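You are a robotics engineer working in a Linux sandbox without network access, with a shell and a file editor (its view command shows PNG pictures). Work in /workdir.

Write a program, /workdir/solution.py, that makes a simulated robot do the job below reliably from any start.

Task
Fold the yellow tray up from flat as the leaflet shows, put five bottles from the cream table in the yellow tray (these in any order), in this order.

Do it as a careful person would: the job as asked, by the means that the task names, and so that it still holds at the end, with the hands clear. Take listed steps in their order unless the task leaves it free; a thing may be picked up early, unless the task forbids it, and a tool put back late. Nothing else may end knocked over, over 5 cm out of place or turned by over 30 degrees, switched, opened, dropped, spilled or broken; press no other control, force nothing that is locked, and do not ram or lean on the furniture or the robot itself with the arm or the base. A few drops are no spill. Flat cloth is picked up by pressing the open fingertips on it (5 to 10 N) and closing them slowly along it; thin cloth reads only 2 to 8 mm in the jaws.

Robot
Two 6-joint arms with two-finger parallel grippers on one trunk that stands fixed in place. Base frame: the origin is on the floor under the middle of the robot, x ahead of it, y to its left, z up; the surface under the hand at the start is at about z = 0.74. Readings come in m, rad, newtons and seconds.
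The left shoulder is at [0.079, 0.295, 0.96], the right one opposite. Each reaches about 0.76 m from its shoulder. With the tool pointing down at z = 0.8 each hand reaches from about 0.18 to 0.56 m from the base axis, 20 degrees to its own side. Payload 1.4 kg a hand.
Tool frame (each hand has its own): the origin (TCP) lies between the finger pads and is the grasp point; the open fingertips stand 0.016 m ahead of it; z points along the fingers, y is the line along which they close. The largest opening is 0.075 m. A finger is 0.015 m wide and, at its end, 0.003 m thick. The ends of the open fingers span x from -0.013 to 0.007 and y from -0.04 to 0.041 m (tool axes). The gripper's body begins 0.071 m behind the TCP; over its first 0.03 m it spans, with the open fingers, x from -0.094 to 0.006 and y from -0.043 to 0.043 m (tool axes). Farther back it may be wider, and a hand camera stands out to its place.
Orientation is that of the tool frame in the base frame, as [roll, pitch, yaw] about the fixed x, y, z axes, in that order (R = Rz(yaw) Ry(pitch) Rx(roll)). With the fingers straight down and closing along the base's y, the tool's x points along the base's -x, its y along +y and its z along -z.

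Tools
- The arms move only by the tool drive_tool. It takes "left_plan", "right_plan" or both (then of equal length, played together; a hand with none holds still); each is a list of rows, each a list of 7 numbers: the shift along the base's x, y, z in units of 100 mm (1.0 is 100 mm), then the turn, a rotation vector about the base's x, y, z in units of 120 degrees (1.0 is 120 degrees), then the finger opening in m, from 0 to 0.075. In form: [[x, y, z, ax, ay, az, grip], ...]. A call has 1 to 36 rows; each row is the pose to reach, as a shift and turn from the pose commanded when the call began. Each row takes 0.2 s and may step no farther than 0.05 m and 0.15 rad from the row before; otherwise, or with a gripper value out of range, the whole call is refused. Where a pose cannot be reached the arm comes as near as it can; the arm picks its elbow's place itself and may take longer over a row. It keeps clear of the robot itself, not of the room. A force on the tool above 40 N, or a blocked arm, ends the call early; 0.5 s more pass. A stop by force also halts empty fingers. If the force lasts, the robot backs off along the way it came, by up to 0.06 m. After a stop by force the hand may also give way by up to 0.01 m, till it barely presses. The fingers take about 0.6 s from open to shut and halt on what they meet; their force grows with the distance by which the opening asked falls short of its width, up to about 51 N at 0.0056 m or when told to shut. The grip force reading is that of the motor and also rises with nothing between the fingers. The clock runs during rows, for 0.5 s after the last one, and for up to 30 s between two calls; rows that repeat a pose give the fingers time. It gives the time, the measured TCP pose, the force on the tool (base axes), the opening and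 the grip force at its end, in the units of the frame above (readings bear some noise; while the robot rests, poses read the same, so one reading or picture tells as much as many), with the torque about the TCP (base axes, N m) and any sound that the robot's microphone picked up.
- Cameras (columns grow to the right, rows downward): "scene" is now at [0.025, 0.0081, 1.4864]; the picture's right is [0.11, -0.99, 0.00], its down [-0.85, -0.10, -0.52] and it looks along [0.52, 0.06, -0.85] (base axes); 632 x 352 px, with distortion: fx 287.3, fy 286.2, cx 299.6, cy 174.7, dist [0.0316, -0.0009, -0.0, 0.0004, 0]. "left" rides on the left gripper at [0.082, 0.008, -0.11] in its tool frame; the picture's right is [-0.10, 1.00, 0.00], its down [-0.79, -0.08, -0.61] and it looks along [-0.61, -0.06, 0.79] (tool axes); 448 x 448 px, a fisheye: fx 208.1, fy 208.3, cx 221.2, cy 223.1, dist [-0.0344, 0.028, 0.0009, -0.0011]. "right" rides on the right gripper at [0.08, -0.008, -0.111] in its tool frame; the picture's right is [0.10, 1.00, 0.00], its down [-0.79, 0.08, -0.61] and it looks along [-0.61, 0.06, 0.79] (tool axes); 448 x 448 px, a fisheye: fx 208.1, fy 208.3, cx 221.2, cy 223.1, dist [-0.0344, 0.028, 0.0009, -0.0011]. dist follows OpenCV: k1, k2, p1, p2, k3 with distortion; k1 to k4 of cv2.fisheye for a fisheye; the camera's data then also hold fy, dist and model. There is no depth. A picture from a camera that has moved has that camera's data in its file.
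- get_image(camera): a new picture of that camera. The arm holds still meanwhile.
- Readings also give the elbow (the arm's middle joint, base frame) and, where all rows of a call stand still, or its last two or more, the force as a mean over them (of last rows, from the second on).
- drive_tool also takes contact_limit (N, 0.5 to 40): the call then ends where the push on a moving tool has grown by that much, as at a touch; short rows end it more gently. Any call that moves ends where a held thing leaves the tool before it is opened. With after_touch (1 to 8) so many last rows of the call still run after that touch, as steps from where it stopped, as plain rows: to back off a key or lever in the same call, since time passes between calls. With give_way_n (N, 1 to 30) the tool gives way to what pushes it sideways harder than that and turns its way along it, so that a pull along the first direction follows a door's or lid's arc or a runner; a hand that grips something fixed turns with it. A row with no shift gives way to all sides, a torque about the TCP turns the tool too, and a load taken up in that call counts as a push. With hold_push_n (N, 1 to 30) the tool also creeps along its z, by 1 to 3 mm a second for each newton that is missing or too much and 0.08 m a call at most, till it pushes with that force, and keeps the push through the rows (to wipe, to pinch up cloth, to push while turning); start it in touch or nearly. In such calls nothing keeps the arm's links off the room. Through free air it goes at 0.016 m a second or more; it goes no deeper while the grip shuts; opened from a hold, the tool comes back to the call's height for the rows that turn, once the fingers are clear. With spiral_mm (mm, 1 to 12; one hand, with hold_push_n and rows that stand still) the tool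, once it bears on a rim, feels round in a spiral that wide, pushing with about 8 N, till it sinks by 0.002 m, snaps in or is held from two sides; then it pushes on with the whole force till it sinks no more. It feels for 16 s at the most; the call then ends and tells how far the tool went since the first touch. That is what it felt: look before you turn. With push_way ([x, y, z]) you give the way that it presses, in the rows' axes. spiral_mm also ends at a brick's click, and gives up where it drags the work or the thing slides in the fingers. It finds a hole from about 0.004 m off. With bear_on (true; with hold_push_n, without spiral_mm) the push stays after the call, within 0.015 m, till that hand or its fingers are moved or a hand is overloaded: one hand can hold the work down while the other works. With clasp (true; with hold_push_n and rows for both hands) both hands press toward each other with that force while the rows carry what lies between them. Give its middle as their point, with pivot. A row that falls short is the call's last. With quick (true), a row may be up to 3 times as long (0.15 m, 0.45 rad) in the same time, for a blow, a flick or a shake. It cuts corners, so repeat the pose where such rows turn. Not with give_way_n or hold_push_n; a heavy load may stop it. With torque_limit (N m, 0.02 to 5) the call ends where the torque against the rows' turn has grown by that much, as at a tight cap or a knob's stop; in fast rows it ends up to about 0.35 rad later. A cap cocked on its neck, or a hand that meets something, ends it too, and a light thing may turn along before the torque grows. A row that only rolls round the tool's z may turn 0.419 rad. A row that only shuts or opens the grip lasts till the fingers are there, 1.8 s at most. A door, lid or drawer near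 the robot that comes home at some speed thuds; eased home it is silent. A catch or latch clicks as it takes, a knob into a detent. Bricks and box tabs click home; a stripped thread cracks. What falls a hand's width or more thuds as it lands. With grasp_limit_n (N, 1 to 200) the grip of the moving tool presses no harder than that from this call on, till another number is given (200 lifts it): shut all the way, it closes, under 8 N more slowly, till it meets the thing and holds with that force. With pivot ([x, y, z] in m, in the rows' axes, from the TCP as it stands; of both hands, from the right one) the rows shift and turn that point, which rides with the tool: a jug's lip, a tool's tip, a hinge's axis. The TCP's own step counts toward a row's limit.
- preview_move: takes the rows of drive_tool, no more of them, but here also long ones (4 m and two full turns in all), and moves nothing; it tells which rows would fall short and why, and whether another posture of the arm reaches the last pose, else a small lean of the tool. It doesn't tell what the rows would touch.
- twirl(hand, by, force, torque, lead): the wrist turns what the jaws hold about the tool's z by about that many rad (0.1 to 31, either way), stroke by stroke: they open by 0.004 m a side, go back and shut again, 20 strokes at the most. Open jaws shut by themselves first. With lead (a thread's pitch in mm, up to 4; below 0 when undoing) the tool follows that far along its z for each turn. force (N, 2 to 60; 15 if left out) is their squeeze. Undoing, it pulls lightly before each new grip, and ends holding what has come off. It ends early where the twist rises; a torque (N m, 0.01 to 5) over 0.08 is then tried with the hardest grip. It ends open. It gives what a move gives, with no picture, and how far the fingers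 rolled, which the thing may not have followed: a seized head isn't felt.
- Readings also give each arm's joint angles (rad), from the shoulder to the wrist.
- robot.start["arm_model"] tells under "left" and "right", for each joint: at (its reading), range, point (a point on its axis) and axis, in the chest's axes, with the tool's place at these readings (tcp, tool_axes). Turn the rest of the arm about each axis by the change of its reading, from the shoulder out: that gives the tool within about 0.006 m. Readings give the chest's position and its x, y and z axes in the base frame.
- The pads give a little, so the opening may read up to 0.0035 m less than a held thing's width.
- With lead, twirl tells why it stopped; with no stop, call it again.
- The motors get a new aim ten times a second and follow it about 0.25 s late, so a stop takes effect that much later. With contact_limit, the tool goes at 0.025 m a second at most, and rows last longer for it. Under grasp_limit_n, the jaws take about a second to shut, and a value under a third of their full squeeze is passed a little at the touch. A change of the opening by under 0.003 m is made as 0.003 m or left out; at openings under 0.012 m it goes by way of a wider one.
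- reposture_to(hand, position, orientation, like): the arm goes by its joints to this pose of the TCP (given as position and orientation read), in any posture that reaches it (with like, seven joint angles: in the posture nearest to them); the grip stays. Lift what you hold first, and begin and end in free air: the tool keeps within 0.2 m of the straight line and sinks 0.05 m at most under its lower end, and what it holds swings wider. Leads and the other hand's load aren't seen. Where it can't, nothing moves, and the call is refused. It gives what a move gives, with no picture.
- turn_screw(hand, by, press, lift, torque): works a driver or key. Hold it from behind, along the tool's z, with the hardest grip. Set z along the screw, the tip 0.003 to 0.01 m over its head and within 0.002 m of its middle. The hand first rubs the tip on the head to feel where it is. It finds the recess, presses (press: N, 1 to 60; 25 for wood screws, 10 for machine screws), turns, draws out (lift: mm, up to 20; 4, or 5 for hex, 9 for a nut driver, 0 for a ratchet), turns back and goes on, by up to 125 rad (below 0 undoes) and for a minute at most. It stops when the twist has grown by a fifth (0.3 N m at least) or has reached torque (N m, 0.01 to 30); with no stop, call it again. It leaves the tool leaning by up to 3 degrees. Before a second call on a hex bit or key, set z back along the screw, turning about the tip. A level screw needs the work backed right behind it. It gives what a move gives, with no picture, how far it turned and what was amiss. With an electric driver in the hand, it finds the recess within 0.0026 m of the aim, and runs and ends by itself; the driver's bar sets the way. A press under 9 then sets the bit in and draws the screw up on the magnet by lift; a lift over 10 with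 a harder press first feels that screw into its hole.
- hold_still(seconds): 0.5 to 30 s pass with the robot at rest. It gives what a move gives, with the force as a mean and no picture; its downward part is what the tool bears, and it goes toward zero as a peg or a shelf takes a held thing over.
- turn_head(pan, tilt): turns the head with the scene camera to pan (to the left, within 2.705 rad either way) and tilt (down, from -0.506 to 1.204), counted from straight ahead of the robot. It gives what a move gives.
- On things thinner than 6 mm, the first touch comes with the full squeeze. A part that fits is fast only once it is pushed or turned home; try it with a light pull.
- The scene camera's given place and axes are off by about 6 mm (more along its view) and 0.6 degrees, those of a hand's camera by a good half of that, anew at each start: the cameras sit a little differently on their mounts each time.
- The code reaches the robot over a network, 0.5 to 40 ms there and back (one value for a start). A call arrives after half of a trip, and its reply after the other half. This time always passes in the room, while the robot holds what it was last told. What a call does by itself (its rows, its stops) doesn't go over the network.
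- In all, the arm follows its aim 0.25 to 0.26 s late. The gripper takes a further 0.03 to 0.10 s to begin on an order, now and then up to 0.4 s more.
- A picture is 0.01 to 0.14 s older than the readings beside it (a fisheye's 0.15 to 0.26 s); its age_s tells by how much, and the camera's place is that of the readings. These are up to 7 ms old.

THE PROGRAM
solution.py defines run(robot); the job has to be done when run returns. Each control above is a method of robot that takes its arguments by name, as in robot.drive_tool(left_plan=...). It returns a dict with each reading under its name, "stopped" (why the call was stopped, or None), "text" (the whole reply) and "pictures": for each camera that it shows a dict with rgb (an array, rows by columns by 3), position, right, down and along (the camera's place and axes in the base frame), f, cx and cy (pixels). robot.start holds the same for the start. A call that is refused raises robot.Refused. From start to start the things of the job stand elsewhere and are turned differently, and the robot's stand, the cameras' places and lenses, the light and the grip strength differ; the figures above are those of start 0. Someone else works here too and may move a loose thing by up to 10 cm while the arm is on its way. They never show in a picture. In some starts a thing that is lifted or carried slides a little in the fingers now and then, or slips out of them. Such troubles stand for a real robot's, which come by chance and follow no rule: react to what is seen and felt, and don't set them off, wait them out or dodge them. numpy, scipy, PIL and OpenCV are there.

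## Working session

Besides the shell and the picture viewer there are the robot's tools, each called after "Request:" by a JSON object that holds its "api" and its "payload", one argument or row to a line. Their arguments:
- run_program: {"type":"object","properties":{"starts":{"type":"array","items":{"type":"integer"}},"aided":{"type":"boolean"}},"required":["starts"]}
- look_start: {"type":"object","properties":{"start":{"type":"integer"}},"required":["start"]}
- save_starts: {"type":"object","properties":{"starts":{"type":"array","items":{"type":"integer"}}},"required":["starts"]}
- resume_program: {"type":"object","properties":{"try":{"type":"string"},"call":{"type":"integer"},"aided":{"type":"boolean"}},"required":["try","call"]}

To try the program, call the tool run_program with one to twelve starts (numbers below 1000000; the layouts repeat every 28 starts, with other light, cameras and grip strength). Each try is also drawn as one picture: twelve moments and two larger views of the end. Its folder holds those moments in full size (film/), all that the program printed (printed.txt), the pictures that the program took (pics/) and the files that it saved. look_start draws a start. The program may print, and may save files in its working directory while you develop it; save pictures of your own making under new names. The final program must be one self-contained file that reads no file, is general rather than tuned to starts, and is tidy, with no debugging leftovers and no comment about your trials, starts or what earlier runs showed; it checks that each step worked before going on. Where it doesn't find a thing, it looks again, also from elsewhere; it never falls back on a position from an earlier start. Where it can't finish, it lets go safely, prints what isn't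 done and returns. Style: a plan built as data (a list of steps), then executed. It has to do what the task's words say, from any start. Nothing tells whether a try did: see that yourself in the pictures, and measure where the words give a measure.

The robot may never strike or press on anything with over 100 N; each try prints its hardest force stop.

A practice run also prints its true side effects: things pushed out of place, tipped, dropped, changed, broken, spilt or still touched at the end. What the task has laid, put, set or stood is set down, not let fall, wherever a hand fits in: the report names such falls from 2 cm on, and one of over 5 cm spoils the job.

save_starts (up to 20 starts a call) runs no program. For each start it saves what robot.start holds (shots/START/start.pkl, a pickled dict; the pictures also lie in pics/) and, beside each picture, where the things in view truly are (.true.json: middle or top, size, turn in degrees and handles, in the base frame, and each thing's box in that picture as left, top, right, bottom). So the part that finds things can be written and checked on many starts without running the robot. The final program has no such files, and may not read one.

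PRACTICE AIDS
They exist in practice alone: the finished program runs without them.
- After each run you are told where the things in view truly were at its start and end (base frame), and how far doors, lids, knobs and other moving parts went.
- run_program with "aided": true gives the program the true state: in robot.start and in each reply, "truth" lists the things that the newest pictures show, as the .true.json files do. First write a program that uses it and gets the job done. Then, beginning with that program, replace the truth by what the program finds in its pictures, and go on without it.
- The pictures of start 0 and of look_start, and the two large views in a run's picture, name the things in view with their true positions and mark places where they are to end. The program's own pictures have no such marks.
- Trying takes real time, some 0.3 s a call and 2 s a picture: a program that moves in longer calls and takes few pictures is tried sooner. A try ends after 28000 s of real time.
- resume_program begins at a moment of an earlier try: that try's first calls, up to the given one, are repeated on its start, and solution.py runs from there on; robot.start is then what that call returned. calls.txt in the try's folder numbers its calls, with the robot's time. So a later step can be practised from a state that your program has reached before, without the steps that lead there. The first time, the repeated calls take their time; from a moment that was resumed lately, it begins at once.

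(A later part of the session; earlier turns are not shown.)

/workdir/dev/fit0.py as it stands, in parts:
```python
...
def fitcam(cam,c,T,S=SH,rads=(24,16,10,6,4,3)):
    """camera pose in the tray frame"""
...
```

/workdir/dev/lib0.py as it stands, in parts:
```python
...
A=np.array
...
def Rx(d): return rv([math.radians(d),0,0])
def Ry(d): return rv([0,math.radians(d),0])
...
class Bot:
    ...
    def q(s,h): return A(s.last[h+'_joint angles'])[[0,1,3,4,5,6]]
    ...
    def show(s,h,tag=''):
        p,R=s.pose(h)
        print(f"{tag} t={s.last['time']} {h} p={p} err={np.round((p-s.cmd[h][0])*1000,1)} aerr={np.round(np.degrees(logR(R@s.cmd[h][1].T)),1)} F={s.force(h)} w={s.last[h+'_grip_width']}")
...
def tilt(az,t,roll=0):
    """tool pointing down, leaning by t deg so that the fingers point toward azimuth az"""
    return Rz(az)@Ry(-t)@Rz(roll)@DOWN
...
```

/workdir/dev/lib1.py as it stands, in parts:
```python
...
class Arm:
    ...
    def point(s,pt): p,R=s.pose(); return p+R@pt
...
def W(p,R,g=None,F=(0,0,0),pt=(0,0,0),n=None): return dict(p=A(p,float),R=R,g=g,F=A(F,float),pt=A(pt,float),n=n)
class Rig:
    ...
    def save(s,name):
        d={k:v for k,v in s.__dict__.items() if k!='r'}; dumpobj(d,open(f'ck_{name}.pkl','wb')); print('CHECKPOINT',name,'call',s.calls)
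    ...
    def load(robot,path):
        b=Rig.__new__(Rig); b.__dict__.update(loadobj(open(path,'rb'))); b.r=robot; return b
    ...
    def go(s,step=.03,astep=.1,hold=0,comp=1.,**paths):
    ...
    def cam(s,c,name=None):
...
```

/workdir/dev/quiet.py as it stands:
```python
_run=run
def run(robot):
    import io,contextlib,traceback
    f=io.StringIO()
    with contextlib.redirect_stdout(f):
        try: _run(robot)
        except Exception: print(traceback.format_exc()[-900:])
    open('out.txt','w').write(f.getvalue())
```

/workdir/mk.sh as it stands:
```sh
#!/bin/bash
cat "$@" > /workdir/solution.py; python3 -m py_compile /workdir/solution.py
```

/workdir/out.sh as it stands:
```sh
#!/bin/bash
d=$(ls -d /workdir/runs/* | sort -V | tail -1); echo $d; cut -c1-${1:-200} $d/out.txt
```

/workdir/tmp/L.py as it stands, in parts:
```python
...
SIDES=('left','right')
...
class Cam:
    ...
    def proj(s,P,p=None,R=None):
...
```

Request:
{"api": "resume_program", "payload": {
  "try": "023_start19",
  "call": 72,
  "aided": true
}}

```text
start 19: the program ran to its end; ended at 329 s after 38 calls; force stops 0; side effects: stall tray is still touched; picture: runs/024_start19/film.png
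truly, at the start (base frame, m): yellow tray middle [0.431, 0.049, 0.741], turned 98.0 degrees; bottle middle [0.46, 0.326, 0.778], turned -20.0 degrees; yellow tray inside top [0.427, 0.049, 0.743], turned 98.0 degrees; bottle middle [0.596, 0.3, 0.778], turned 58.0 degrees; bottle middle [0.374, -0.218, 0.778], turned 150.0 degrees; bottle middle [0.341, 0.332, 0.778], turned -94.0 degrees; bottle middle [0.428, -0.296, 0.778], turned -58.0 degrees; yellow tray left back ear middle [0.359, -0.103, 0.741], turned to 0.0 degrees (shut 90.0, open 0.0); yellow tray right back ear middle [0.321, 0.176, 0.741], turned to 0.0 degrees (shut 90.0, open 0.0); yellow tray right wall top middle [0.408, 0.212, 0.741], turned to 0.0 degrees (shut 90.0, open 0.0); yellow tray right inner wall middle [0.405, 0.239, 0.741], turned to 0.0 degrees (shut 90.0, open 0.0); yellow tray right outer wall middle [0.412, 0.185, 0.741], turned to 0.0 degrees (shut 90.0, open 0.0); yellow tray back wall middle [0.338, 0.036, 0.741], turned to 0.0 degrees (shut 90.0, open 0.0); yellow tray left outer wall middle [0.449, -0.087, 0.741], turned to 0.0 degrees (shut 90.0, open 0.0); yellow tray left wall top middle [0.453, -0.114, 0.741], turned to 0.0 degrees (shut 90.0, open 0.0); yellow tray left inner wall middle [0.457, -0.141, 0.741], turned to 0.0 degrees (shut 90.0, open 0.0)
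truly, at the end (base frame, m): yellow tray middle [0.431, 0.049, 0.741], turned 98.0 degrees; bottle middle [0.46, 0.326, 0.778], turned -20.0 degrees; yellow tray inside top [0.427, 0.049, 0.743], turned 98.0 degrees; bottle middle [0.596, 0.3, 0.778], turned 58.0 degrees; bottle middle [0.374, -0.218, 0.778], turned 150.0 degrees; bottle middle [0.341, 0.332, 0.778], turned -94.0 degrees; bottle middle [0.428, -0.296, 0.778], turned -58.0 degrees; yellow tray right back ear middle [0.338, 0.147, 0.778], turned to 91.7 degrees (shut 90.0, open 0.0); yellow tray right outer wall middle [0.412, 0.186, 0.742], turned to 0.0 degrees (shut 90.0, open 0.0); yellow tray back wall middle [0.34, 0.037, 0.75], turned to 21.3 degrees (shut 90.0, open 0.0); yellow tray right wall top middle [0.409, 0.213, 0.742], turned to -0.0 degrees (shut 90.0, open 0.0); yellow tray left outer wall middle [0.45, -0.087, 0.742], turned to 0.1 degrees (shut 90.0, open 0.0); yellow tray right inner wall middle [0.405, 0.239, 0.742], turned to -0.0 degrees (shut 90.0, open 0.0); yellow tray left back ear middle [0.361, -0.102, 0.75], turned to 0.0 degrees (shut 90.0, open 0.0); yellow tray front wall middle [0.523, 0.062, 0.742], turned to 0.0 degrees (shut 90.0, open 0.0); yellow tray left wall top middle [0.453, -0.114, 0.742], turned to -0.0 degrees (shut 90.0, open 0.0)
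truly, parts that move: yellow tray left back ear turns from 90 (shut) to 0 (open) degrees: 0 at the start, 0 to 0 on the way, 0 at the end; yellow tray right back ear turns from 90 (shut) to 0 (open) degrees: 0 at the start, 0 to 167.7 on the way, 91.7 at the end; yellow tray right wall top turns from 90 (shut) to 0 (open) degrees: 0 at the start, 0 to 0 on the way, -0 at the end; yellow tray right inner wall turns from 90 (shut) to 0 (open) degrees: 0 at the start, 0 to 0 on the way, -0 at the end; yellow tray right outer wall turns from 90 (shut) to 0 (open) degrees: 0 at the start, 0 to 0 on the way, 0 at the end; yellow tray back wall turns from 90 (shut) to 0 (open) degrees: 0 at the start, 0 to 51.4 on the way, 21.3 at the end; yellow tray left outer wall turns from 90 (shut) to 0 (open) degrees: 0 at the start, 0 to 0.1 on the way, 0.1 at the end; yellow tray left wall top turns from 90 (shut) to 0 (open) degrees: 0 at the start, 0 to 0 on the way, -0 at the end
```

```bash
cd /workdir; ./out.sh 160
```

```text
/workdir/runs/024_start19
130 l tip=[-93.2  85.1  35.6] goal=[-92.  83.  38.] F=[-0.  -0.1  0.1] Fr=[-5.  4.  2.] w=0.0 rbe=130
  back after 0 l tip=[-92.8 145.5  35.8] goal=[-92. 144.  38.] F=[-0.1  0.3  1. ] Fr=[-0. -1.  2.] w=0.0 rbe=77
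130 l tip=[-91.6  84.7  37.2] goal=[-92.  83.  38.] F=[-0.1 -0.3 -0.1] Fr=[-3.  2.  4.] w=0.0 rbe=130
  back after 0 l tip=[-92.8 144.7  36.6] goal=[-92. 144.  38.] F=[0.1 0.5 1.5] Fr=[-1. -2.  3.] w=0.0 rbe=77
130 l tip=[-92.2  82.7  37.4] goal=[-92.  83.  38.] F=[0.1 0.2 0.3] Fr=[-1.  2.  3.] w=0.0 rbe=131
  back after 30 l tip=[-92.2 144.7  36.5] goal=[-92. 144.  38.] F=[-0.1 -0.3 -1. ] Fr=[-0. -0.  2.] w=0.0 rbe=78
130 l tip=[-93.2  85.   37.6] goal=[-92.  83.  38.] F=[ 0.  -0.4 -0.3] Fr=[0. 1. 1.] w=0.0 rbe=129
  back after 30 l tip=[-93.6 145.5  35.1] goal=[-92. 144.  38.] F=[-0.   0.5  1.5] Fr=[-2. -0.  3.] w=0.0 rbe=78
150 l tip=[-93.8  73.9  26. ] goal=[-92.  73.  27.] F=[ 0.2 -0.6 -0.7] Fr=[-5.  3.  1.] w=0.0 rbe=148
  back after 0 l tip=[-92.4 146.2  36.2] goal=[-92. 144.  38.] F=[-0.2 -0.7 -1.4] Fr=[ 1. -1.  1.] w=0.0 rbe=82
150 l tip=[-92.8  73.5  25.5] goal=[-92.  73.  27.] F=[-0.  -0.3 -0.7] Fr=[-2.  2.  1.] w=0.0 rbe=149
  back after 0 l tip=[-93.7 144.9  36.7] goal=[-92. 144.  38.] F=[0.2 0.7 2. ] Fr=[-0. -1.  2.] w=0.0 rbe=84
150 l tip=[-94.   74.3  25.5] goal=[-92.  73.  27.] F=[ 0.1 -0.4 -0.2] Fr=[-3.  2.  3.] w=0.0 rbe=148
  back after 10 l tip=[-92.4 145.1  35.6] goal=[-92. 144.  38.] F=[-0.1 -0.  -0. ] Fr=[ 1. -1.  3.] w=0.0 rbe=88
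170 l tip=[-93.5  67.6  10.9] goal=[-92.  66.  12.] F=[0.1 0.1 0.4] Fr=[-2.  2.  2.] w=0.0 rbe=168
  back after 0 l tip=[-91.8 145.6  36.4] goal=[-92. 144.  38.] F=[-0.1 -0.3 -0.2] Fr=[ 1. -1.  2.] w=0.0 rbe=93
170 l tip=[-93.2  67.3  11.5] goal=[-92.  66.  12.] F=[ 0.1 -0.5 -0.9] Fr=[-3.  3.  1.] w=0.0 rbe=167
  back after 10 l tip=[-93.4 145.   35.4] goal=[-92. 144.  38.] F=[0.  0.6 1.7] Fr=[ 2. -2.  1.] w=0.0 rbe=101
CHECKPOINT ear4 call 94
 l tip=[-95.6 113.2  33.8] goal=[-94. 110.  36.] F=[-0.7  0.1  3.6] Fr=[-3. -0.  2.] w=60.0 rbe=101
 l tip=[-95.3 110.9  33.7] goal=[-94. 110.  36.] F=[-0.7  0.7  4.3] Fr=[-0.  1.  2.] w=2.0 rbe=90
CHECKPOINT pinch call 97
5 l tip=[-93.4 110.8  35. ] goal=[-91. 110.  39.] F=[-0.1  0.4  2.9] Fr=[-5.  2. -1.] w=2.0 bw=5 rbe=90
       [-0.05 -0.79 -0.35  0.04  0.04 -0.04] [-0.01, -0.21, 0.01]
10 l tip=[-90.5 111.4  36.7] goal=[-88. 110.  40.] F=[-0.1  0.3  3.7] Fr=[-6.  2. -1.] w=2.0 bw=10 rbe=90
       [-0.23 -0.54 -0.72  0.07 -0.02 -0.04] [0.0, -0.28, 0.16]
15 l tip=[-87.7 111.7  38.4] goal=[-84. 110.  42.] F=[0.3 0.1 2.8] Fr=[-5.  2. -1.] w=2.0 bw=15 rbe=91
       [-0.4  -0.64 -0.47 -0.01 -0.07 -0.06] [0.03, -0.39, 0.01]
20 l tip=[-85.3 112.4  39.7] goal=[-81. 110.  43.] F=[ 0.7 -0.   2.8] Fr=[-6.  2. -0.] w=2.0 bw=20 rbe=91
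       [-0.27 -0.51 -0.73 -0.02 -0.03 -0.02] [0.06, -0.37, 0.0]
25 l tip=[-83.2 112.8  40.4] goal=[-77. 110.  44.] F=[ 1.1 -0.1  2.5] Fr=[-6.  1. -1.] w=2.0 bw=26 rbe=91
       [-0.3  -0.69 -0.71 -0.07 -0.01  0.01] [0.02, -0.3, 0.05]
30 l tip=[-80.3 113.6  40.8] goal=[-73. 110.  44.] F=[ 1.5 -0.3  3.5] Fr=[-7.  2. -0.] w=2.0 bw=30 rbe=91
       [-0.37 -0.51 -1.16 -0.05 -0.07  0.  ] [0.05, -0.33, 0.0]
35 l tip=[-77.8 113.1  41.6] goal=[-69. 110.  45.] F=[ 2.2 -0.4  3.6] Fr=[-6.  2. -0.] w=2.0 bw=36 rbe=91
       [-0.72 -0.53 -1.1  -0.1  -0.09  0.01] [0.01, -0.33, -0.02]
40 l tip=[-74.1 113.5  42.3] goal=[-66. 110.  44.] F=[ 2.6 -0.5  3.6] Fr=[-7.  2. -1.] w=2.0 bw=41 rbe=91
       [-0.57 -0.2  -1.49 -0.08 -0.09  0.02] [0.02, -0.27, -0.1]
45 l tip=[-70.2 114.3  42.2] goal=[-62. 110.  44.] F=[ 2.3 -0.8  2.3] Fr=[-3. -1. -2.] w=2.0 bw=46 rbe=91
       [-0.33 -0.6  -1.09 -0.15 -0.07  0.09] [0.05, -0.12, -0.03]
50 l tip=[-67.9 114.1  41.9] goal=[-58. 110.  43.] F=[ 3.1 -0.9  2.3] Fr=[-10.   3.   0.] w=2.0 bw=51 rbe=92
       [-0.58 -0.84 -1.   -0.22 -0.08  0.12] [0.01, -0.22, -0.07]
CHECKPOINT w60 call 108
 l tip=[-61.5 111.5  42.4] goal=[-58. 110.  43.] F=[ 0.4 -0.4 -0.5] Fr=[-2. -0.  0.] w=30.0 bw=21 rbe=92
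```

```bash
cd /workdir
cat > dev/lib2.py <<'EOF'
def land(b,h,p,R,g,pt):
    """feel for the surface under p; returns the tip's estimated place there"""
    a=b.arm[h]; a.pt=pt
    b.go(**{h:[W(p+[0,0,.04],R,g,pt=pt),W(p+[0,0,.008],R,g,pt=pt)]},step=.02)
    z0=a.point(pt)[2]-(p[2]+.008)
    for k in range(8):
        z=p[2]+.004-.003*k
        b.go(**{h:W([p[0],p[1],z],R,pt=pt)})
        lag=a.point(pt)[2]-z-z0
        if lag>.0025: break
    print('   landed',k,np.round(z0*1000,1),np.round(lag*1000,1),np.round((a.point(pt)-p)*1000,1))
    return a.point(pt)
def flick(b,h,H,d0,Lf,R,g,pt,N,name,top=40,gap=.003):
    up=A([0,0,1.]); q=land(b,h,H+d0*(Lf+gap),R,g,pt); dz=q[2]-H[2]
    H=H+up*dz
    b.go(**{h:[W(H+d0*Lf,R,F=-N*d0-up*.5,pt=pt,n=5)]}); b.show(h,'push')
    out=[]
    for th in range(0,top+1,8):
        t=math.radians(th); d=d0*math.cos(t)+up*math.sin(t)
        b.go(**{h:W(H+d*Lf,R,F=-N*d,pt=pt,n=3)},step=.003); e=b.arm[h].point(pt)-H
        out.append(f"{th}:({e@d0*1000:.0f},{e[2]*1000:.1f}){b.truth[name]['now']:.0f}")
    print(name,*out)
    b.go(**{h:[W(H+d*Lf+up*.03,R,pt=pt),W(H+d0*(Lf+.01)+up*.06,R,pt=pt)]},step=.015); b.show(h,'after')
EOF
cat > dev/e16.py <<'EOF'
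def run(robot):
    b=Rig.load(robot,'/workdir/runs/015_start19/ck_cal.pkl'); c,T=b.ct; L,Rr=b.arm['left'],b.arm['right']
    P=lambda x,y,z:c+T@A([x,y,z])*.001
    RR=T@tilt(75,35); Rr.pt=pr=A([0,0,.016])
    b.go(right=[W(P(0,-60,100),RR,0,pt=pr),W(P(0,-60,20),RR,0,pt=pr)])
    b.go(right=[W(P(0,-60,3),RR,0,pt=pr),W(P(0,-60,3),RR,0,F=[0,0,-18],pt=pr,n=3)],step=.005); b.show('right')
    b.cam('scene'); b.save('hold'); X,Y=T[:,0],T[:,1]
    b.go(left=W(P(120,70,80),T@tilt(-35,20),0))
    flick(b,'left',P(69,70,0),X,.0483,T@tilt(-35,20),0,A([.002,0,.0205]),2.5,'front wall')
    b.go(left=W(P(-100,70,80),T@Ry(-5)@tilt(-90,12),.075))
    R=T@Ry(-8)@tilt(-90,12); sd=-np.sign((T.T@R)[0,1])
    flick(b,'left',P(-69,70,0),-X,.0483,R,.075,A([.002,sd*.0375,.0205]),2.5,'back wall')
    R=T@Rx(-8)@tilt(0,0); sd=np.sign((T.T@R)[1,1])
    b.go(left=W(P(0,190,100),R,.075))
    flick(b,'left',P(0,113,0),Y,.102,R,.075,A([0,sd*.0375,.0205]),2.,'right outer wall')
EOF
./mk.sh dev/lib0.py dev/cam0.py dev/fit0.py dev/lib1.py dev/lib2.py dev/e16.py dev/quiet.py
```

```text
(no output)
```

Request:
{"api": "resume_program", "payload": {
  "try": "015_start19",
  "call": 28,
  "aided": true
}}

```text
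start 19: the program ran to its end; ended at 100 s after 42 calls; force stops 0; side effects: stall tray is still touched; picture: runs/025_start19/film.png
truly, at the start (base frame, m): yellow tray middle [0.431, 0.049, 0.741], turned 98.0 degrees; bottle middle [0.46, 0.326, 0.778], turned -20.0 degrees; yellow tray inside top [0.427, 0.049, 0.743], turned 98.0 degrees; bottle middle [0.596, 0.3, 0.778], turned 58.0 degrees; bottle middle [0.374, -0.218, 0.778], turned 150.0 degrees; bottle middle [0.341, 0.332, 0.778], turned -94.0 degrees; bottle middle [0.428, -0.296, 0.778], turned -58.0 degrees; yellow tray left back ear middle [0.359, -0.103, 0.741], turned to 0.0 degrees (shut 90.0, open 0.0); yellow tray right back ear middle [0.321, 0.176, 0.741], turned to 0.0 degrees (shut 90.0, open 0.0); yellow tray right wall top middle [0.408, 0.212, 0.741], turned to 0.0 degrees (shut 90.0, open 0.0); yellow tray right inner wall middle [0.405, 0.239, 0.741], turned to 0.0 degrees (shut 90.0, open 0.0); yellow tray right outer wall middle [0.412, 0.185, 0.741], turned to 0.0 degrees (shut 90.0, open 0.0); yellow tray back wall middle [0.338, 0.036, 0.741], turned to 0.0 degrees (shut 90.0, open 0.0); yellow tray left outer wall middle [0.449, -0.087, 0.741], turned to 0.0 degrees (shut 90.0, open 0.0); yellow tray left wall top middle [0.453, -0.114, 0.741], turned to 0.0 degrees (shut 90.0, open 0.0); yellow tray left inner wall middle [0.457, -0.141, 0.741], turned to 0.0 degrees (shut 90.0, open 0.0)
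truly, at the end (base frame, m): yellow tray middle [0.431, 0.049, 0.741], turned 98.0 degrees; bottle middle [0.46, 0.326, 0.778], turned -20.0 degrees; yellow tray inside top [0.427, 0.049, 0.743], turned 98.0 degrees; bottle middle [0.596, 0.3, 0.778], turned 58.0 degrees; bottle middle [0.374, -0.218, 0.778], turned 150.0 degrees; bottle middle [0.341, 0.332, 0.778], turned -94.0 degrees; bottle middle [0.428, -0.296, 0.778], turned -58.0 degrees; yellow tray left outer wall middle [0.45, -0.087, 0.741], turned to 0.0 degrees (shut 90.0, open 0.0); yellow tray right inner wall middle [0.405, 0.239, 0.742], turned to -0.0 degrees (shut 90.0, open 0.0); yellow tray right wall top middle [0.409, 0.213, 0.742], turned to -0.0 degrees (shut 90.0, open 0.0); yellow tray right outer wall middle [0.412, 0.186, 0.741], turned to 0.0 degrees (shut 90.0, open 0.0); yellow tray left wall top middle [0.453, -0.114, 0.742], turned to -0.0 degrees (shut 90.0, open 0.0); yellow tray back wall middle [0.339, 0.037, 0.742], turned to 1.3 degrees (shut 90.0, open 0.0); yellow tray left back ear middle [0.359, -0.102, 0.742], turned to 0.0 degrees (shut 90.0, open 0.0); yellow tray front wall middle [0.523, 0.062, 0.741], turned to 0.0 degrees (shut 90.0, open 0.0); yellow tray left front ear middle [0.541, -0.077, 0.742], turned to 0.0 degrees (shut 90.0, open 0.0)
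truly, parts that move: yellow tray left back ear turns from 90 (shut) to 0 (open) degrees: 0 at the start, 0 to 0 on the way, 0 at the end; yellow tray right back ear turns from 90 (shut) to 0 (open) degrees: 0 at the start, 0 to 0 on the way, -0 at the end; yellow tray right wall top turns from 90 (shut) to 0 (open) degrees: 0 at the start, 0 to 0 on the way, -0 at the end; yellow tray right inner wall turns from 90 (shut) to 0 (open) degrees: 0 at the start, 0 to 0 on the way, -0 at the end; yellow tray right outer wall turns from 90 (shut) to 0 (open) degrees: 0 at the start, 0 to 0 on the way, 0 at the end; yellow tray back wall turns from 90 (shut) to 0 (open) degrees: 0 at the start, 0 to 1.4 on the way, 1.3 at the end; yellow tray left outer wall turns from 90 (shut) to 0 (open) degrees: 0 at the start, 0 to 0 on the way, 0 at the end; yellow tray left wall top turns from 90 (shut) to 0 (open) degrees: 0 at the start, 0 to 0 on the way, -0 at the end
```

```bash
cd /workdir; ./out.sh 190
```

```text
/workdir/runs/025_start19
 r tip=[ -6.3 -61.7   1.9] goal=[ -0. -60.   3.] F=[ -0.1  -0.5 -16. ] Fr=[ 1. -1. 21.] w=0.0  | [0.431, 0.049, 0.741] 98.0 t0
CHECKPOINT hold call 31
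   landed 2 1.7 3.9 [-0.8 -1.5  3.6]
push l tip=[109.   70.    1.2] goal=[117.  70.   4.] F=[-2.   0.3  0.9] Fr=[ 3. -0. -0.] w=0.0 
front wall 0:(39,-2.5)-0 8:(31,-1.6)0 16:(22,-0.3)0 24:(16,5.7)0 32:(18,11.8)0 40:(12,16.5)0
after l tip=[126.3  70.9  61.4] goal=[127.  70.  64.] F=[-0.3  0.2  1.4] Fr=[-10.   4.   0.] w=0.0 
   landed 2 -0.8 3.7 [-0.8  0.9  0.8]
push l tip=[-117.5   73.1    0.8] goal=[-117.   70.    1.] F=[ 2.4 -0.4 -0.1] Fr=[-4. -1.  1.] w=75.0 bw=1
back wall 0:(49,-0.0)1 8:(38,9.7)1 16:(31,15.7)1 24:(30,20.6)1 32:(29,25.9)1 40:(25,31.3)1
after l tip=[-126.8   70.3   62.1] goal=[-127.   70.   61.] F=[ 0.  -0.2 -1. ] Fr=[ 4. -1.  0.] w=74.8 bw=1
   landed 2 -0.0 3.5 [-0.5 -0.3  1.5]
push l tip=[ -3.5 205.1   1.3] goal=[ -0. 215.   1.] F=[ 0.5 -0.2  0.2] Fr=[ 1.  1. -2.] w=74.8 bw=1
right outer wall 0:(92,1.6)0 8:(91,12.6)0 16:(89,26.6)0 24:(84,40.0)0 32:(77,51.7)0 40:(69,62.8)0
after l tip=[ -1.  223.2  60.9] goal=[ -0. 225.  61.] F=[ 0.1  0.3 -0.3] Fr=[ 3. -0.  1.] w=74.8 bw=1
```

```bash
cd /workdir; cat >> dev/lib2.py <<'EOF'
def truetip(b,h,pt):
    c,T=b.ct; v=b.cam(h); tp,tR,e,n,ok,res=fitcam(v,c,T); Rt=tR@v.Rm.T
    return np.round((tp-Rt@v.pm+Rt@(A([pt[0],pt[1]-.0041,.0222])))*1000,1)
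EOF
cat > dev/e17.py <<'EOF'
def run(robot):
    b=Rig.load(robot,'/workdir/runs/025_start19/ck_hold.pkl'); c,T=b.ct; L,Rr=b.arm['left'],b.arm['right']
    P=lambda x,y,z:c+T@A([x,y,z])*.001
    R=T@Rx(-8)@tilt(0,0); sd=np.sign((T.T@R)[1,1]); pt=L.pt=A([0,sd*.0375,.0205])
    b.go(left=[W(P(0,190,100),R,.075),W(P(0,210,20),R,.075,pt=pt)])
    for y in (210,214,215,216,217,218,220,223):
        b.go(left=[W(P(0,y,12),R,pt=pt),W(P(0,y,1),R,pt=pt),W(P(0,y,-1),R,F=[0,0,-1],pt=pt)],step=.004); b.show('left',truetip(b,'left',pt))
    for k in range(1,6):
        b.go(left=[W(P(0,223-2*k,0),R,F=T@[0,-k*.7,-1],pt=pt)],step=.004); b.show('left',truetip(b,'left',pt))
    for k in range(1,8):
        b.go(left=[W(P(0,213,2*k),R,F=T@[0,-3.5,0],pt=pt)],step=.004); b.show('left',truetip(b,'left',pt))
EOF
./mk.sh dev/lib0.py dev/cam0.py dev/fit0.py dev/lib1.py dev/lib2.py dev/e17.py dev/quiet.py
```

```text
(no output)
```

Request:
{"api": "resume_program", "payload": {
  "try": "025_start19",
  "call": 31,
  "aided": true
}}

```text
start 19: the program ran to its end; ended at 78 s after 41 calls; force stops 0; side effects: stall tray is still touched; stall tray right inner is still touched; picture: runs/026_start19/film.png
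truly, at the start (base frame, m): yellow tray middle [0.431, 0.049, 0.741], turned 98.0 degrees; bottle middle [0.46, 0.326, 0.778], turned -20.0 degrees; yellow tray inside top [0.427, 0.049, 0.743], turned 98.0 degrees; bottle middle [0.596, 0.3, 0.778], turned 58.0 degrees; bottle middle [0.374, -0.218, 0.778], turned 150.0 degrees; bottle middle [0.341, 0.332, 0.778], turned -94.0 degrees; bottle middle [0.428, -0.296, 0.778], turned -58.0 degrees; yellow tray left back ear middle [0.359, -0.103, 0.741], turned to 0.0 degrees (shut 90.0, open 0.0); yellow tray right back ear middle [0.321, 0.176, 0.741], turned to 0.0 degrees (shut 90.0, open 0.0); yellow tray right wall top middle [0.408, 0.212, 0.741], turned to 0.0 degrees (shut 90.0, open 0.0); yellow tray right inner wall middle [0.405, 0.239, 0.741], turned to 0.0 degrees (shut 90.0, open 0.0); yellow tray right outer wall middle [0.412, 0.185, 0.741], turned to 0.0 degrees (shut 90.0, open 0.0); yellow tray back wall middle [0.338, 0.036, 0.741], turned to 0.0 degrees (shut 90.0, open 0.0); yellow tray left outer wall middle [0.449, -0.087, 0.741], turned to 0.0 degrees (shut 90.0, open 0.0); yellow tray left wall top middle [0.453, -0.114, 0.741], turned to 0.0 degrees (shut 90.0, open 0.0); yellow tray left inner wall middle [0.457, -0.141, 0.741], turned to 0.0 degrees (shut 90.0, open 0.0)
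truly, at the end (base frame, m): yellow tray middle [0.431, 0.049, 0.741], turned 98.0 degrees; bottle middle [0.46, 0.326, 0.778], turned -20.0 degrees; yellow tray inside top [0.427, 0.049, 0.743], turned 98.0 degrees; bottle middle [0.596, 0.3, 0.778], turned 58.0 degrees; bottle middle [0.374, -0.218, 0.778], turned 150.0 degrees; bottle middle [0.341, 0.332, 0.778], turned -94.0 degrees; bottle middle [0.428, -0.296, 0.778], turned -58.0 degrees; yellow tray right inner wall middle [0.405, 0.238, 0.752], turned to 3.1 degrees (shut 90.0, open 0.0); yellow tray right wall top middle [0.408, 0.212, 0.747], turned to 3.6 degrees (shut 90.0, open 0.0); yellow tray right outer wall middle [0.412, 0.185, 0.744], turned to 5.6 degrees (shut 90.0, open 0.0); yellow tray left outer wall middle [0.45, -0.087, 0.741], turned to 0.0 degrees (shut 90.0, open 0.0); yellow tray left wall top middle [0.453, -0.114, 0.742], turned to -0.0 degrees (shut 90.0, open 0.0); yellow tray right front ear middle [0.503, 0.201, 0.742], turned to -0.0 degrees (shut 90.0, open 0.0); yellow tray right back ear middle [0.321, 0.176, 0.742], turned to 0.0 degrees (shut 90.0, open 0.0); yellow tray back wall middle [0.339, 0.037, 0.741], turned to 0.0 degrees (shut 90.0, open 0.0); yellow tray left back ear middle [0.359, -0.102, 0.741], turned to 0.0 degrees (shut 90.0, open 0.0)
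truly, parts that move: yellow tray left back ear turns from 90 (shut) to 0 (open) degrees: 0 at the start, 0 to 0 on the way, 0 at the end; yellow tray right back ear turns from 90 (shut) to 0 (open) degrees: 0 at the start, 0 to 0 on the way, 0 at the end; yellow tray right wall top turns from 90 (shut) to 0 (open) degrees: 0 at the start, 0 to 3.6 on the way, 3.6 at the end; yellow tray right inner wall turns from 90 (shut) to 0 (open) degrees: 0 at the start, 0 to 3.1 on the way, 3.1 at the end; yellow tray right outer wall turns from 90 (shut) to 0 (open) degrees: 0 at the start, 0 to 5.6 on the way, 5.6 at the end; yellow tray back wall turns from 90 (shut) to 0 (open) degrees: 0 at the start, 0 to 0 on the way, 0 at the end; yellow tray left outer wall turns from 90 (shut) to 0 (open) degrees: 0 at the start, 0 to 0 on the way, 0 at the end; yellow tray left wall top turns from 90 (shut) to 0 (open) degrees: 0 at the start, 0 to 0 on the way, -0 at the end
```

```bash
cd /workdir; ./out.sh 190
```

```text
/workdir/runs/026_start19
[ -3.2 203.6   2.9] l tip=[  0.6 209.5   1.4] goal=[ -0. 210.  -1.] F=[-0.   0.  -1.4] Fr=[2. 1. 6.] w=75.0 
[ -1.8 209.6   2.9] l tip=[  0.5 213.3   1.1] goal=[ -0. 214.  -1.] F=[ 0.   0.1 -1.5] Fr=[-1.  0.  6.] w=75.0 
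[ -1.5 211.2   3. ] l tip=[  0.6 215.8   1. ] goal=[ -0. 215.  -1.] F=[-0.  -0.1 -0.8] Fr=[-0.  0.  5.] w=74.8 
[ -1.2 212.1   2.7] l tip=[  1.7 215.6   1.5] goal=[ -0. 216.  -1.] F=[-0.1  0.1 -2.2] Fr=[ 2. -1.  4.] w=75.0 
[ -2.2 213.1   2.6] l tip=[  0.2 216.8   1.6] goal=[ -0. 217.  -1.] F=[ 0.1  0.  -1.9] Fr=[ 0. -1.  5.] w=74.8 
[ -3.8 213.8   2.8] l tip=[ -1.5 217.6   1.1] goal=[ -0. 218.  -1.] F=[ 0.2  0.1 -1.2] Fr=[-0. -0.  5.] w=75.0 
[ -4.  216.2   0. ] l tip=[ -1.1 220.   -1.3] goal=[ -0. 220.  -1.] F=[ 0.1  0.1 -1. ] Fr=[-1. -0.  5.] w=75.0 
[ -3.8 219.1  -0.1] l tip=[ -1.6 223.1  -1.4] goal=[ -0. 223.  -1.] F=[ 0.2  0.1 -0.6] Fr=[-0. -0.  4.] w=75.0 
[ -5.1 215.7   0.5] l tip=[ -2.4 220.9  -1.5] goal=[ -0. 221.  -0.] F=[ 0.2 -0.5  0.6] Fr=[-2.  2.  1.] w=75.0 
[ -5.5 215.1   0.2] l tip=[ -2.2 220.8  -1.8] goal=[ -0. 219.  -0.] F=[ 0.2 -1.4  0.7] Fr=[-3.  4.  1.] w=75.0 
[ -5.3 215.4   0.1] l tip=[ -1.9 220.5  -1.8] goal=[ -0. 217.  -0.] F=[ 0.1 -2.5 -0.4] Fr=[-0.  5.  1.] w=75.0 
[ -5.3 215.2   0.2] l tip=[ -2.2 219.7  -1.6] goal=[ -0. 215.  -0.] F=[ 0.1 -3.5 -0.3] Fr=[-1.  5.  1.] w=75.0 
[ -5.1 215.2  -0. ] l tip=[ -2.3 219.   -1.6] goal=[ -0. 213.  -0.] F=[ 0.1 -4.4  0.2] Fr=[-1.  7.  1.] w=75.0 
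[ -5.3 215.1   0.7] l tip=[ -2.3 219.4  -0.8] goal=[ -0. 213.   2.] F=[ 0.1 -4.6  0.6] Fr=[ 3.  5. -3.] w=75.0 row=1
[ -5.9 214.9   5. ] l tip=[ -2.4 219.5   3.6] goal=[ -0. 213.   4.] F=[ 0.2 -4.6 -0.7] Fr=[ 3.  5. -3.] w=75.0 riw=1 row=3 rwt=1
[ -6.  214.8   8.2] l tip=[ -2.7 219.5   6.2] goal=[ -0. 213.   6.] F=[ 0.2 -4.6 -0.7] Fr=[ 1.  6. -1.] w=75.0 riw=1 row=4 rwt=2
[ -6.  214.5   9.3] l tip=[ -2.4 219.5   7.2] goal=[ -0. 213.   8.] F=[ 0.1 -4.6  0. ] Fr=[ 1.  6. -3.] w=75.0 riw=2 row=4 rwt=2
[ -6.  214.4  10.7] l tip=[ -2.6 219.2   8.6] goal=[ -0. 213.  10.] F=[ 0.2 -4.6  0.5] Fr=[-0.  5. -2.] w=75.0 riw=2 row=4 rwt=2
[ -6.4 214.3  12.3] l tip=[ -2.8 219.2   9.7] goal=[ -0. 213.  12.] F=[ 0.2 -4.6  1.1] Fr=[ 0.  5. -2.] w=75.0 riw=2 row=5 rwt=3
[ -6.3 213.9  14.7] l tip=[ -3.  218.9  12.3] goal=[ -0. 213.  14.] F=[ 0.2 -4.5  1.3] Fr=[ 1.  4. -2.] w=75.0 riw=3 row=6 rwt=4
```

```bash
cd /workdir
python3 - <<'EOF'
import cv2,numpy as np,glob
ims=[]
for s in (0,5,19,23):
    for h in ('left','right'):
        im=cv2.imread(f'shots/{s}/pics/000_{h}.png'); ims.append(cv2.resize(im[180:250,145:295],None,fx=4,fy=4,interpolation=cv2.INTER_CUBIC))
cv2.imwrite('tmp/a.png',np.vstack([np.hstack(ims[i:i+2]) for i in range(0,8,2)]))
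EOF
```

```text
(no output)
```

View /workdir/tmp/a.png

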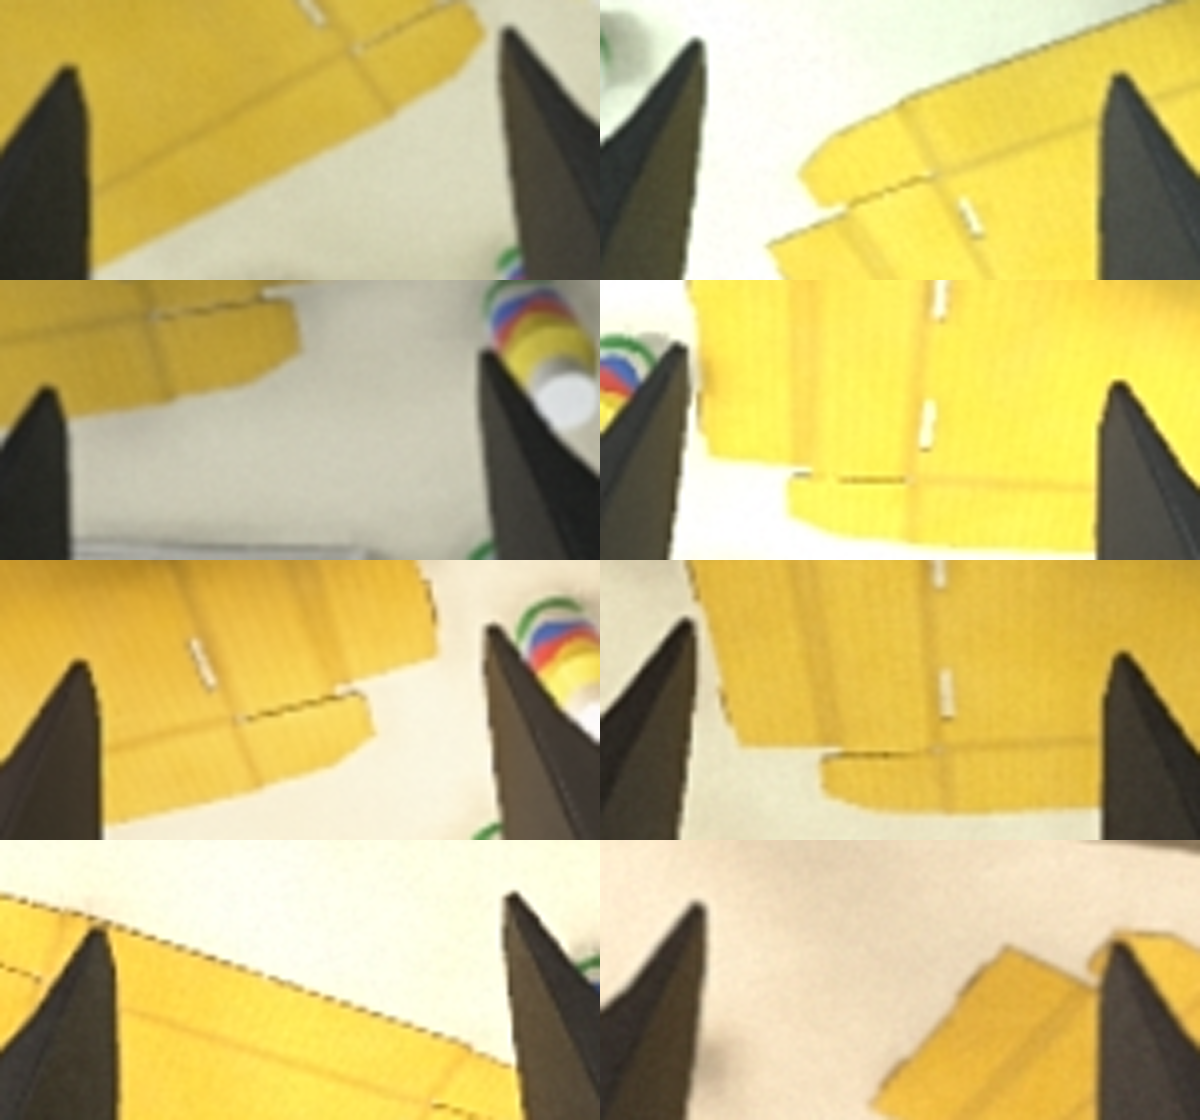

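```bash
cd /workdir; cat > dev/tips.py <<'EOF'
def tippix(cam,guess):
    """pixel of the fingertip near guess"""
    x0,y0=np.round(guess).astype(int)-16; k=6
    g=cv2.resize(cam.img[y0:y0+40,x0:x0+33].max(2).astype(np.float32),None,fx=k,fy=k,interpolation=cv2.INTER_CUBIC)
    lo=np.percentile(g,4); hi=np.percentile(g,70)
    n,lab,st,_=cv2.connectedComponentsWithStats((g<lo+.45*(hi-lo)).astype(np.uint8))
    if n<2: return None
    i=1+np.argmax(st[1:,4]); ys,xs=np.nonzero(lab==i); top=ys<ys.min()+2*k
    if ys.min()==0 or np.ptp(xs[top])>8*k: return None
    return A([x0+(xs[top].mean()+.5)/k-.5,y0+(ys.min()+.5)/k-.5])
EOF
cat > tmp/k.py <<'EOF'
exec(open('tmp/L.py').read()); exec(open('dev/tips.py').read())
for h in SIDES:
  X=[]
  for s in range(28):
    st=pickle.load(open(f'shots/{s}/start.pkl','rb')); cam=Cam(st['pictures'][h]); p=A(st[h+'_position']); R=Rot.from_euler('xyz',st[h+'_orientation']).as_matrix()
    P=A([[.002,y,.016] for y in(-.0385,.0385)]); uv=[tippix(cam,u) for u in cam.proj(p+P@R.T)]
    if any(u is None for u in uv): print(h,s,'none'); continue
    r=least_squares(lambda x:(cam.proj(p+(P+x)@R.T)-uv).ravel(),np.zeros(3)); X.append(r.x*1000)
    if s in(0,19): print(h,s,np.round(r.x*1000,1),np.round(r.fun,1),st[h+'_grip_width'])
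  print(h,np.median(X,0),np.mean(X,0),np.std(X,0))
for f in sorted(__import__('glob').glob('runs/019_start19/x_t*.pkl'))+sorted(__import__('glob').glob('runs/019_start19/x_f*.pkl')):
    d=pickle.load(open(f,'rb')); cam=Cam(d['pic']); st=d['last']; h='left'; p=A(st[h+'_position']); R=Rot.from_euler('xyz',st[h+'_orientation']).as_matrix()
    w=st['left_grip_width']; P=A([[.002,y*(w/2+.001),.016] for y in(-1,1)])
    if w<.01: P=P[:1]*[1,0,1]
    uv=[tippix(cam,u) for u in cam.proj(p+P@R.T)]
    if any(u is None for u in uv): continue
    if w>.01: r=least_squares(lambda x:(cam.proj(p+(P+x)@R.T)-uv).ravel(),np.zeros(3)); print(f[-9:],np.round(r.x*1000,1),np.round(r.fun,1),w)
    else: print(f[-9:],uv,cam.proj(p+R@A([0,-.0041,.0222])))
EOF
python3 tmp/k.py
```

```text
left 0 [12.8 -1.8 -2.5] [-0. -0.  0.  0.] 0.075
left 8 none
left 19 [ 1.2 -4.5  1.3] [-0.  -0.1  0.   0.1] 0.075
left [ 6.1868 -0.9178 -3.2147] [ 6.2822 -1.2638 -3.4124] [3.2157 2.4743 3.4174]
right 0 [6.9 0.9 0.4] [ 0.  -0.1 -0.   0.1] 0.075
right 1 none
right 5 none
right 14 none
right 17 none
right 19 [ 5.4 -0.8 -5.1] [ 0.  -0.4 -0.   0.4] 0.075
right [ 6.2981 -0.6119 -4.8733] [ 6.5388 -0.2822 -4.7526] [3.0322 1.616  3.2535]
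/x_t0.pkl [array([215.0511, 199.25  ])] [215.924  199.3346]
/x_t1.pkl [array([215.2573, 199.0833])] [215.7959 200.137 ]
/x_t3.pkl [array([217.403 , 192.4167])] [215.1716 199.4922]
/x_t7.pkl [array([215.0149, 199.4167])] [216.1812 199.6432]
/x_t8.pkl [ 0.3 -4.   1.9] [-0.  -0.1  0.   0.1] 0.0748
/x_t9.pkl [ 1.3 -2.4 10. ] [ 0.7  6.1 -0.4 -6. ] 0.0748
/x_f2.pkl [-3.5 -9.3 17. ] [-0.6 -5.6  0.4  5.4] 0.0748
```

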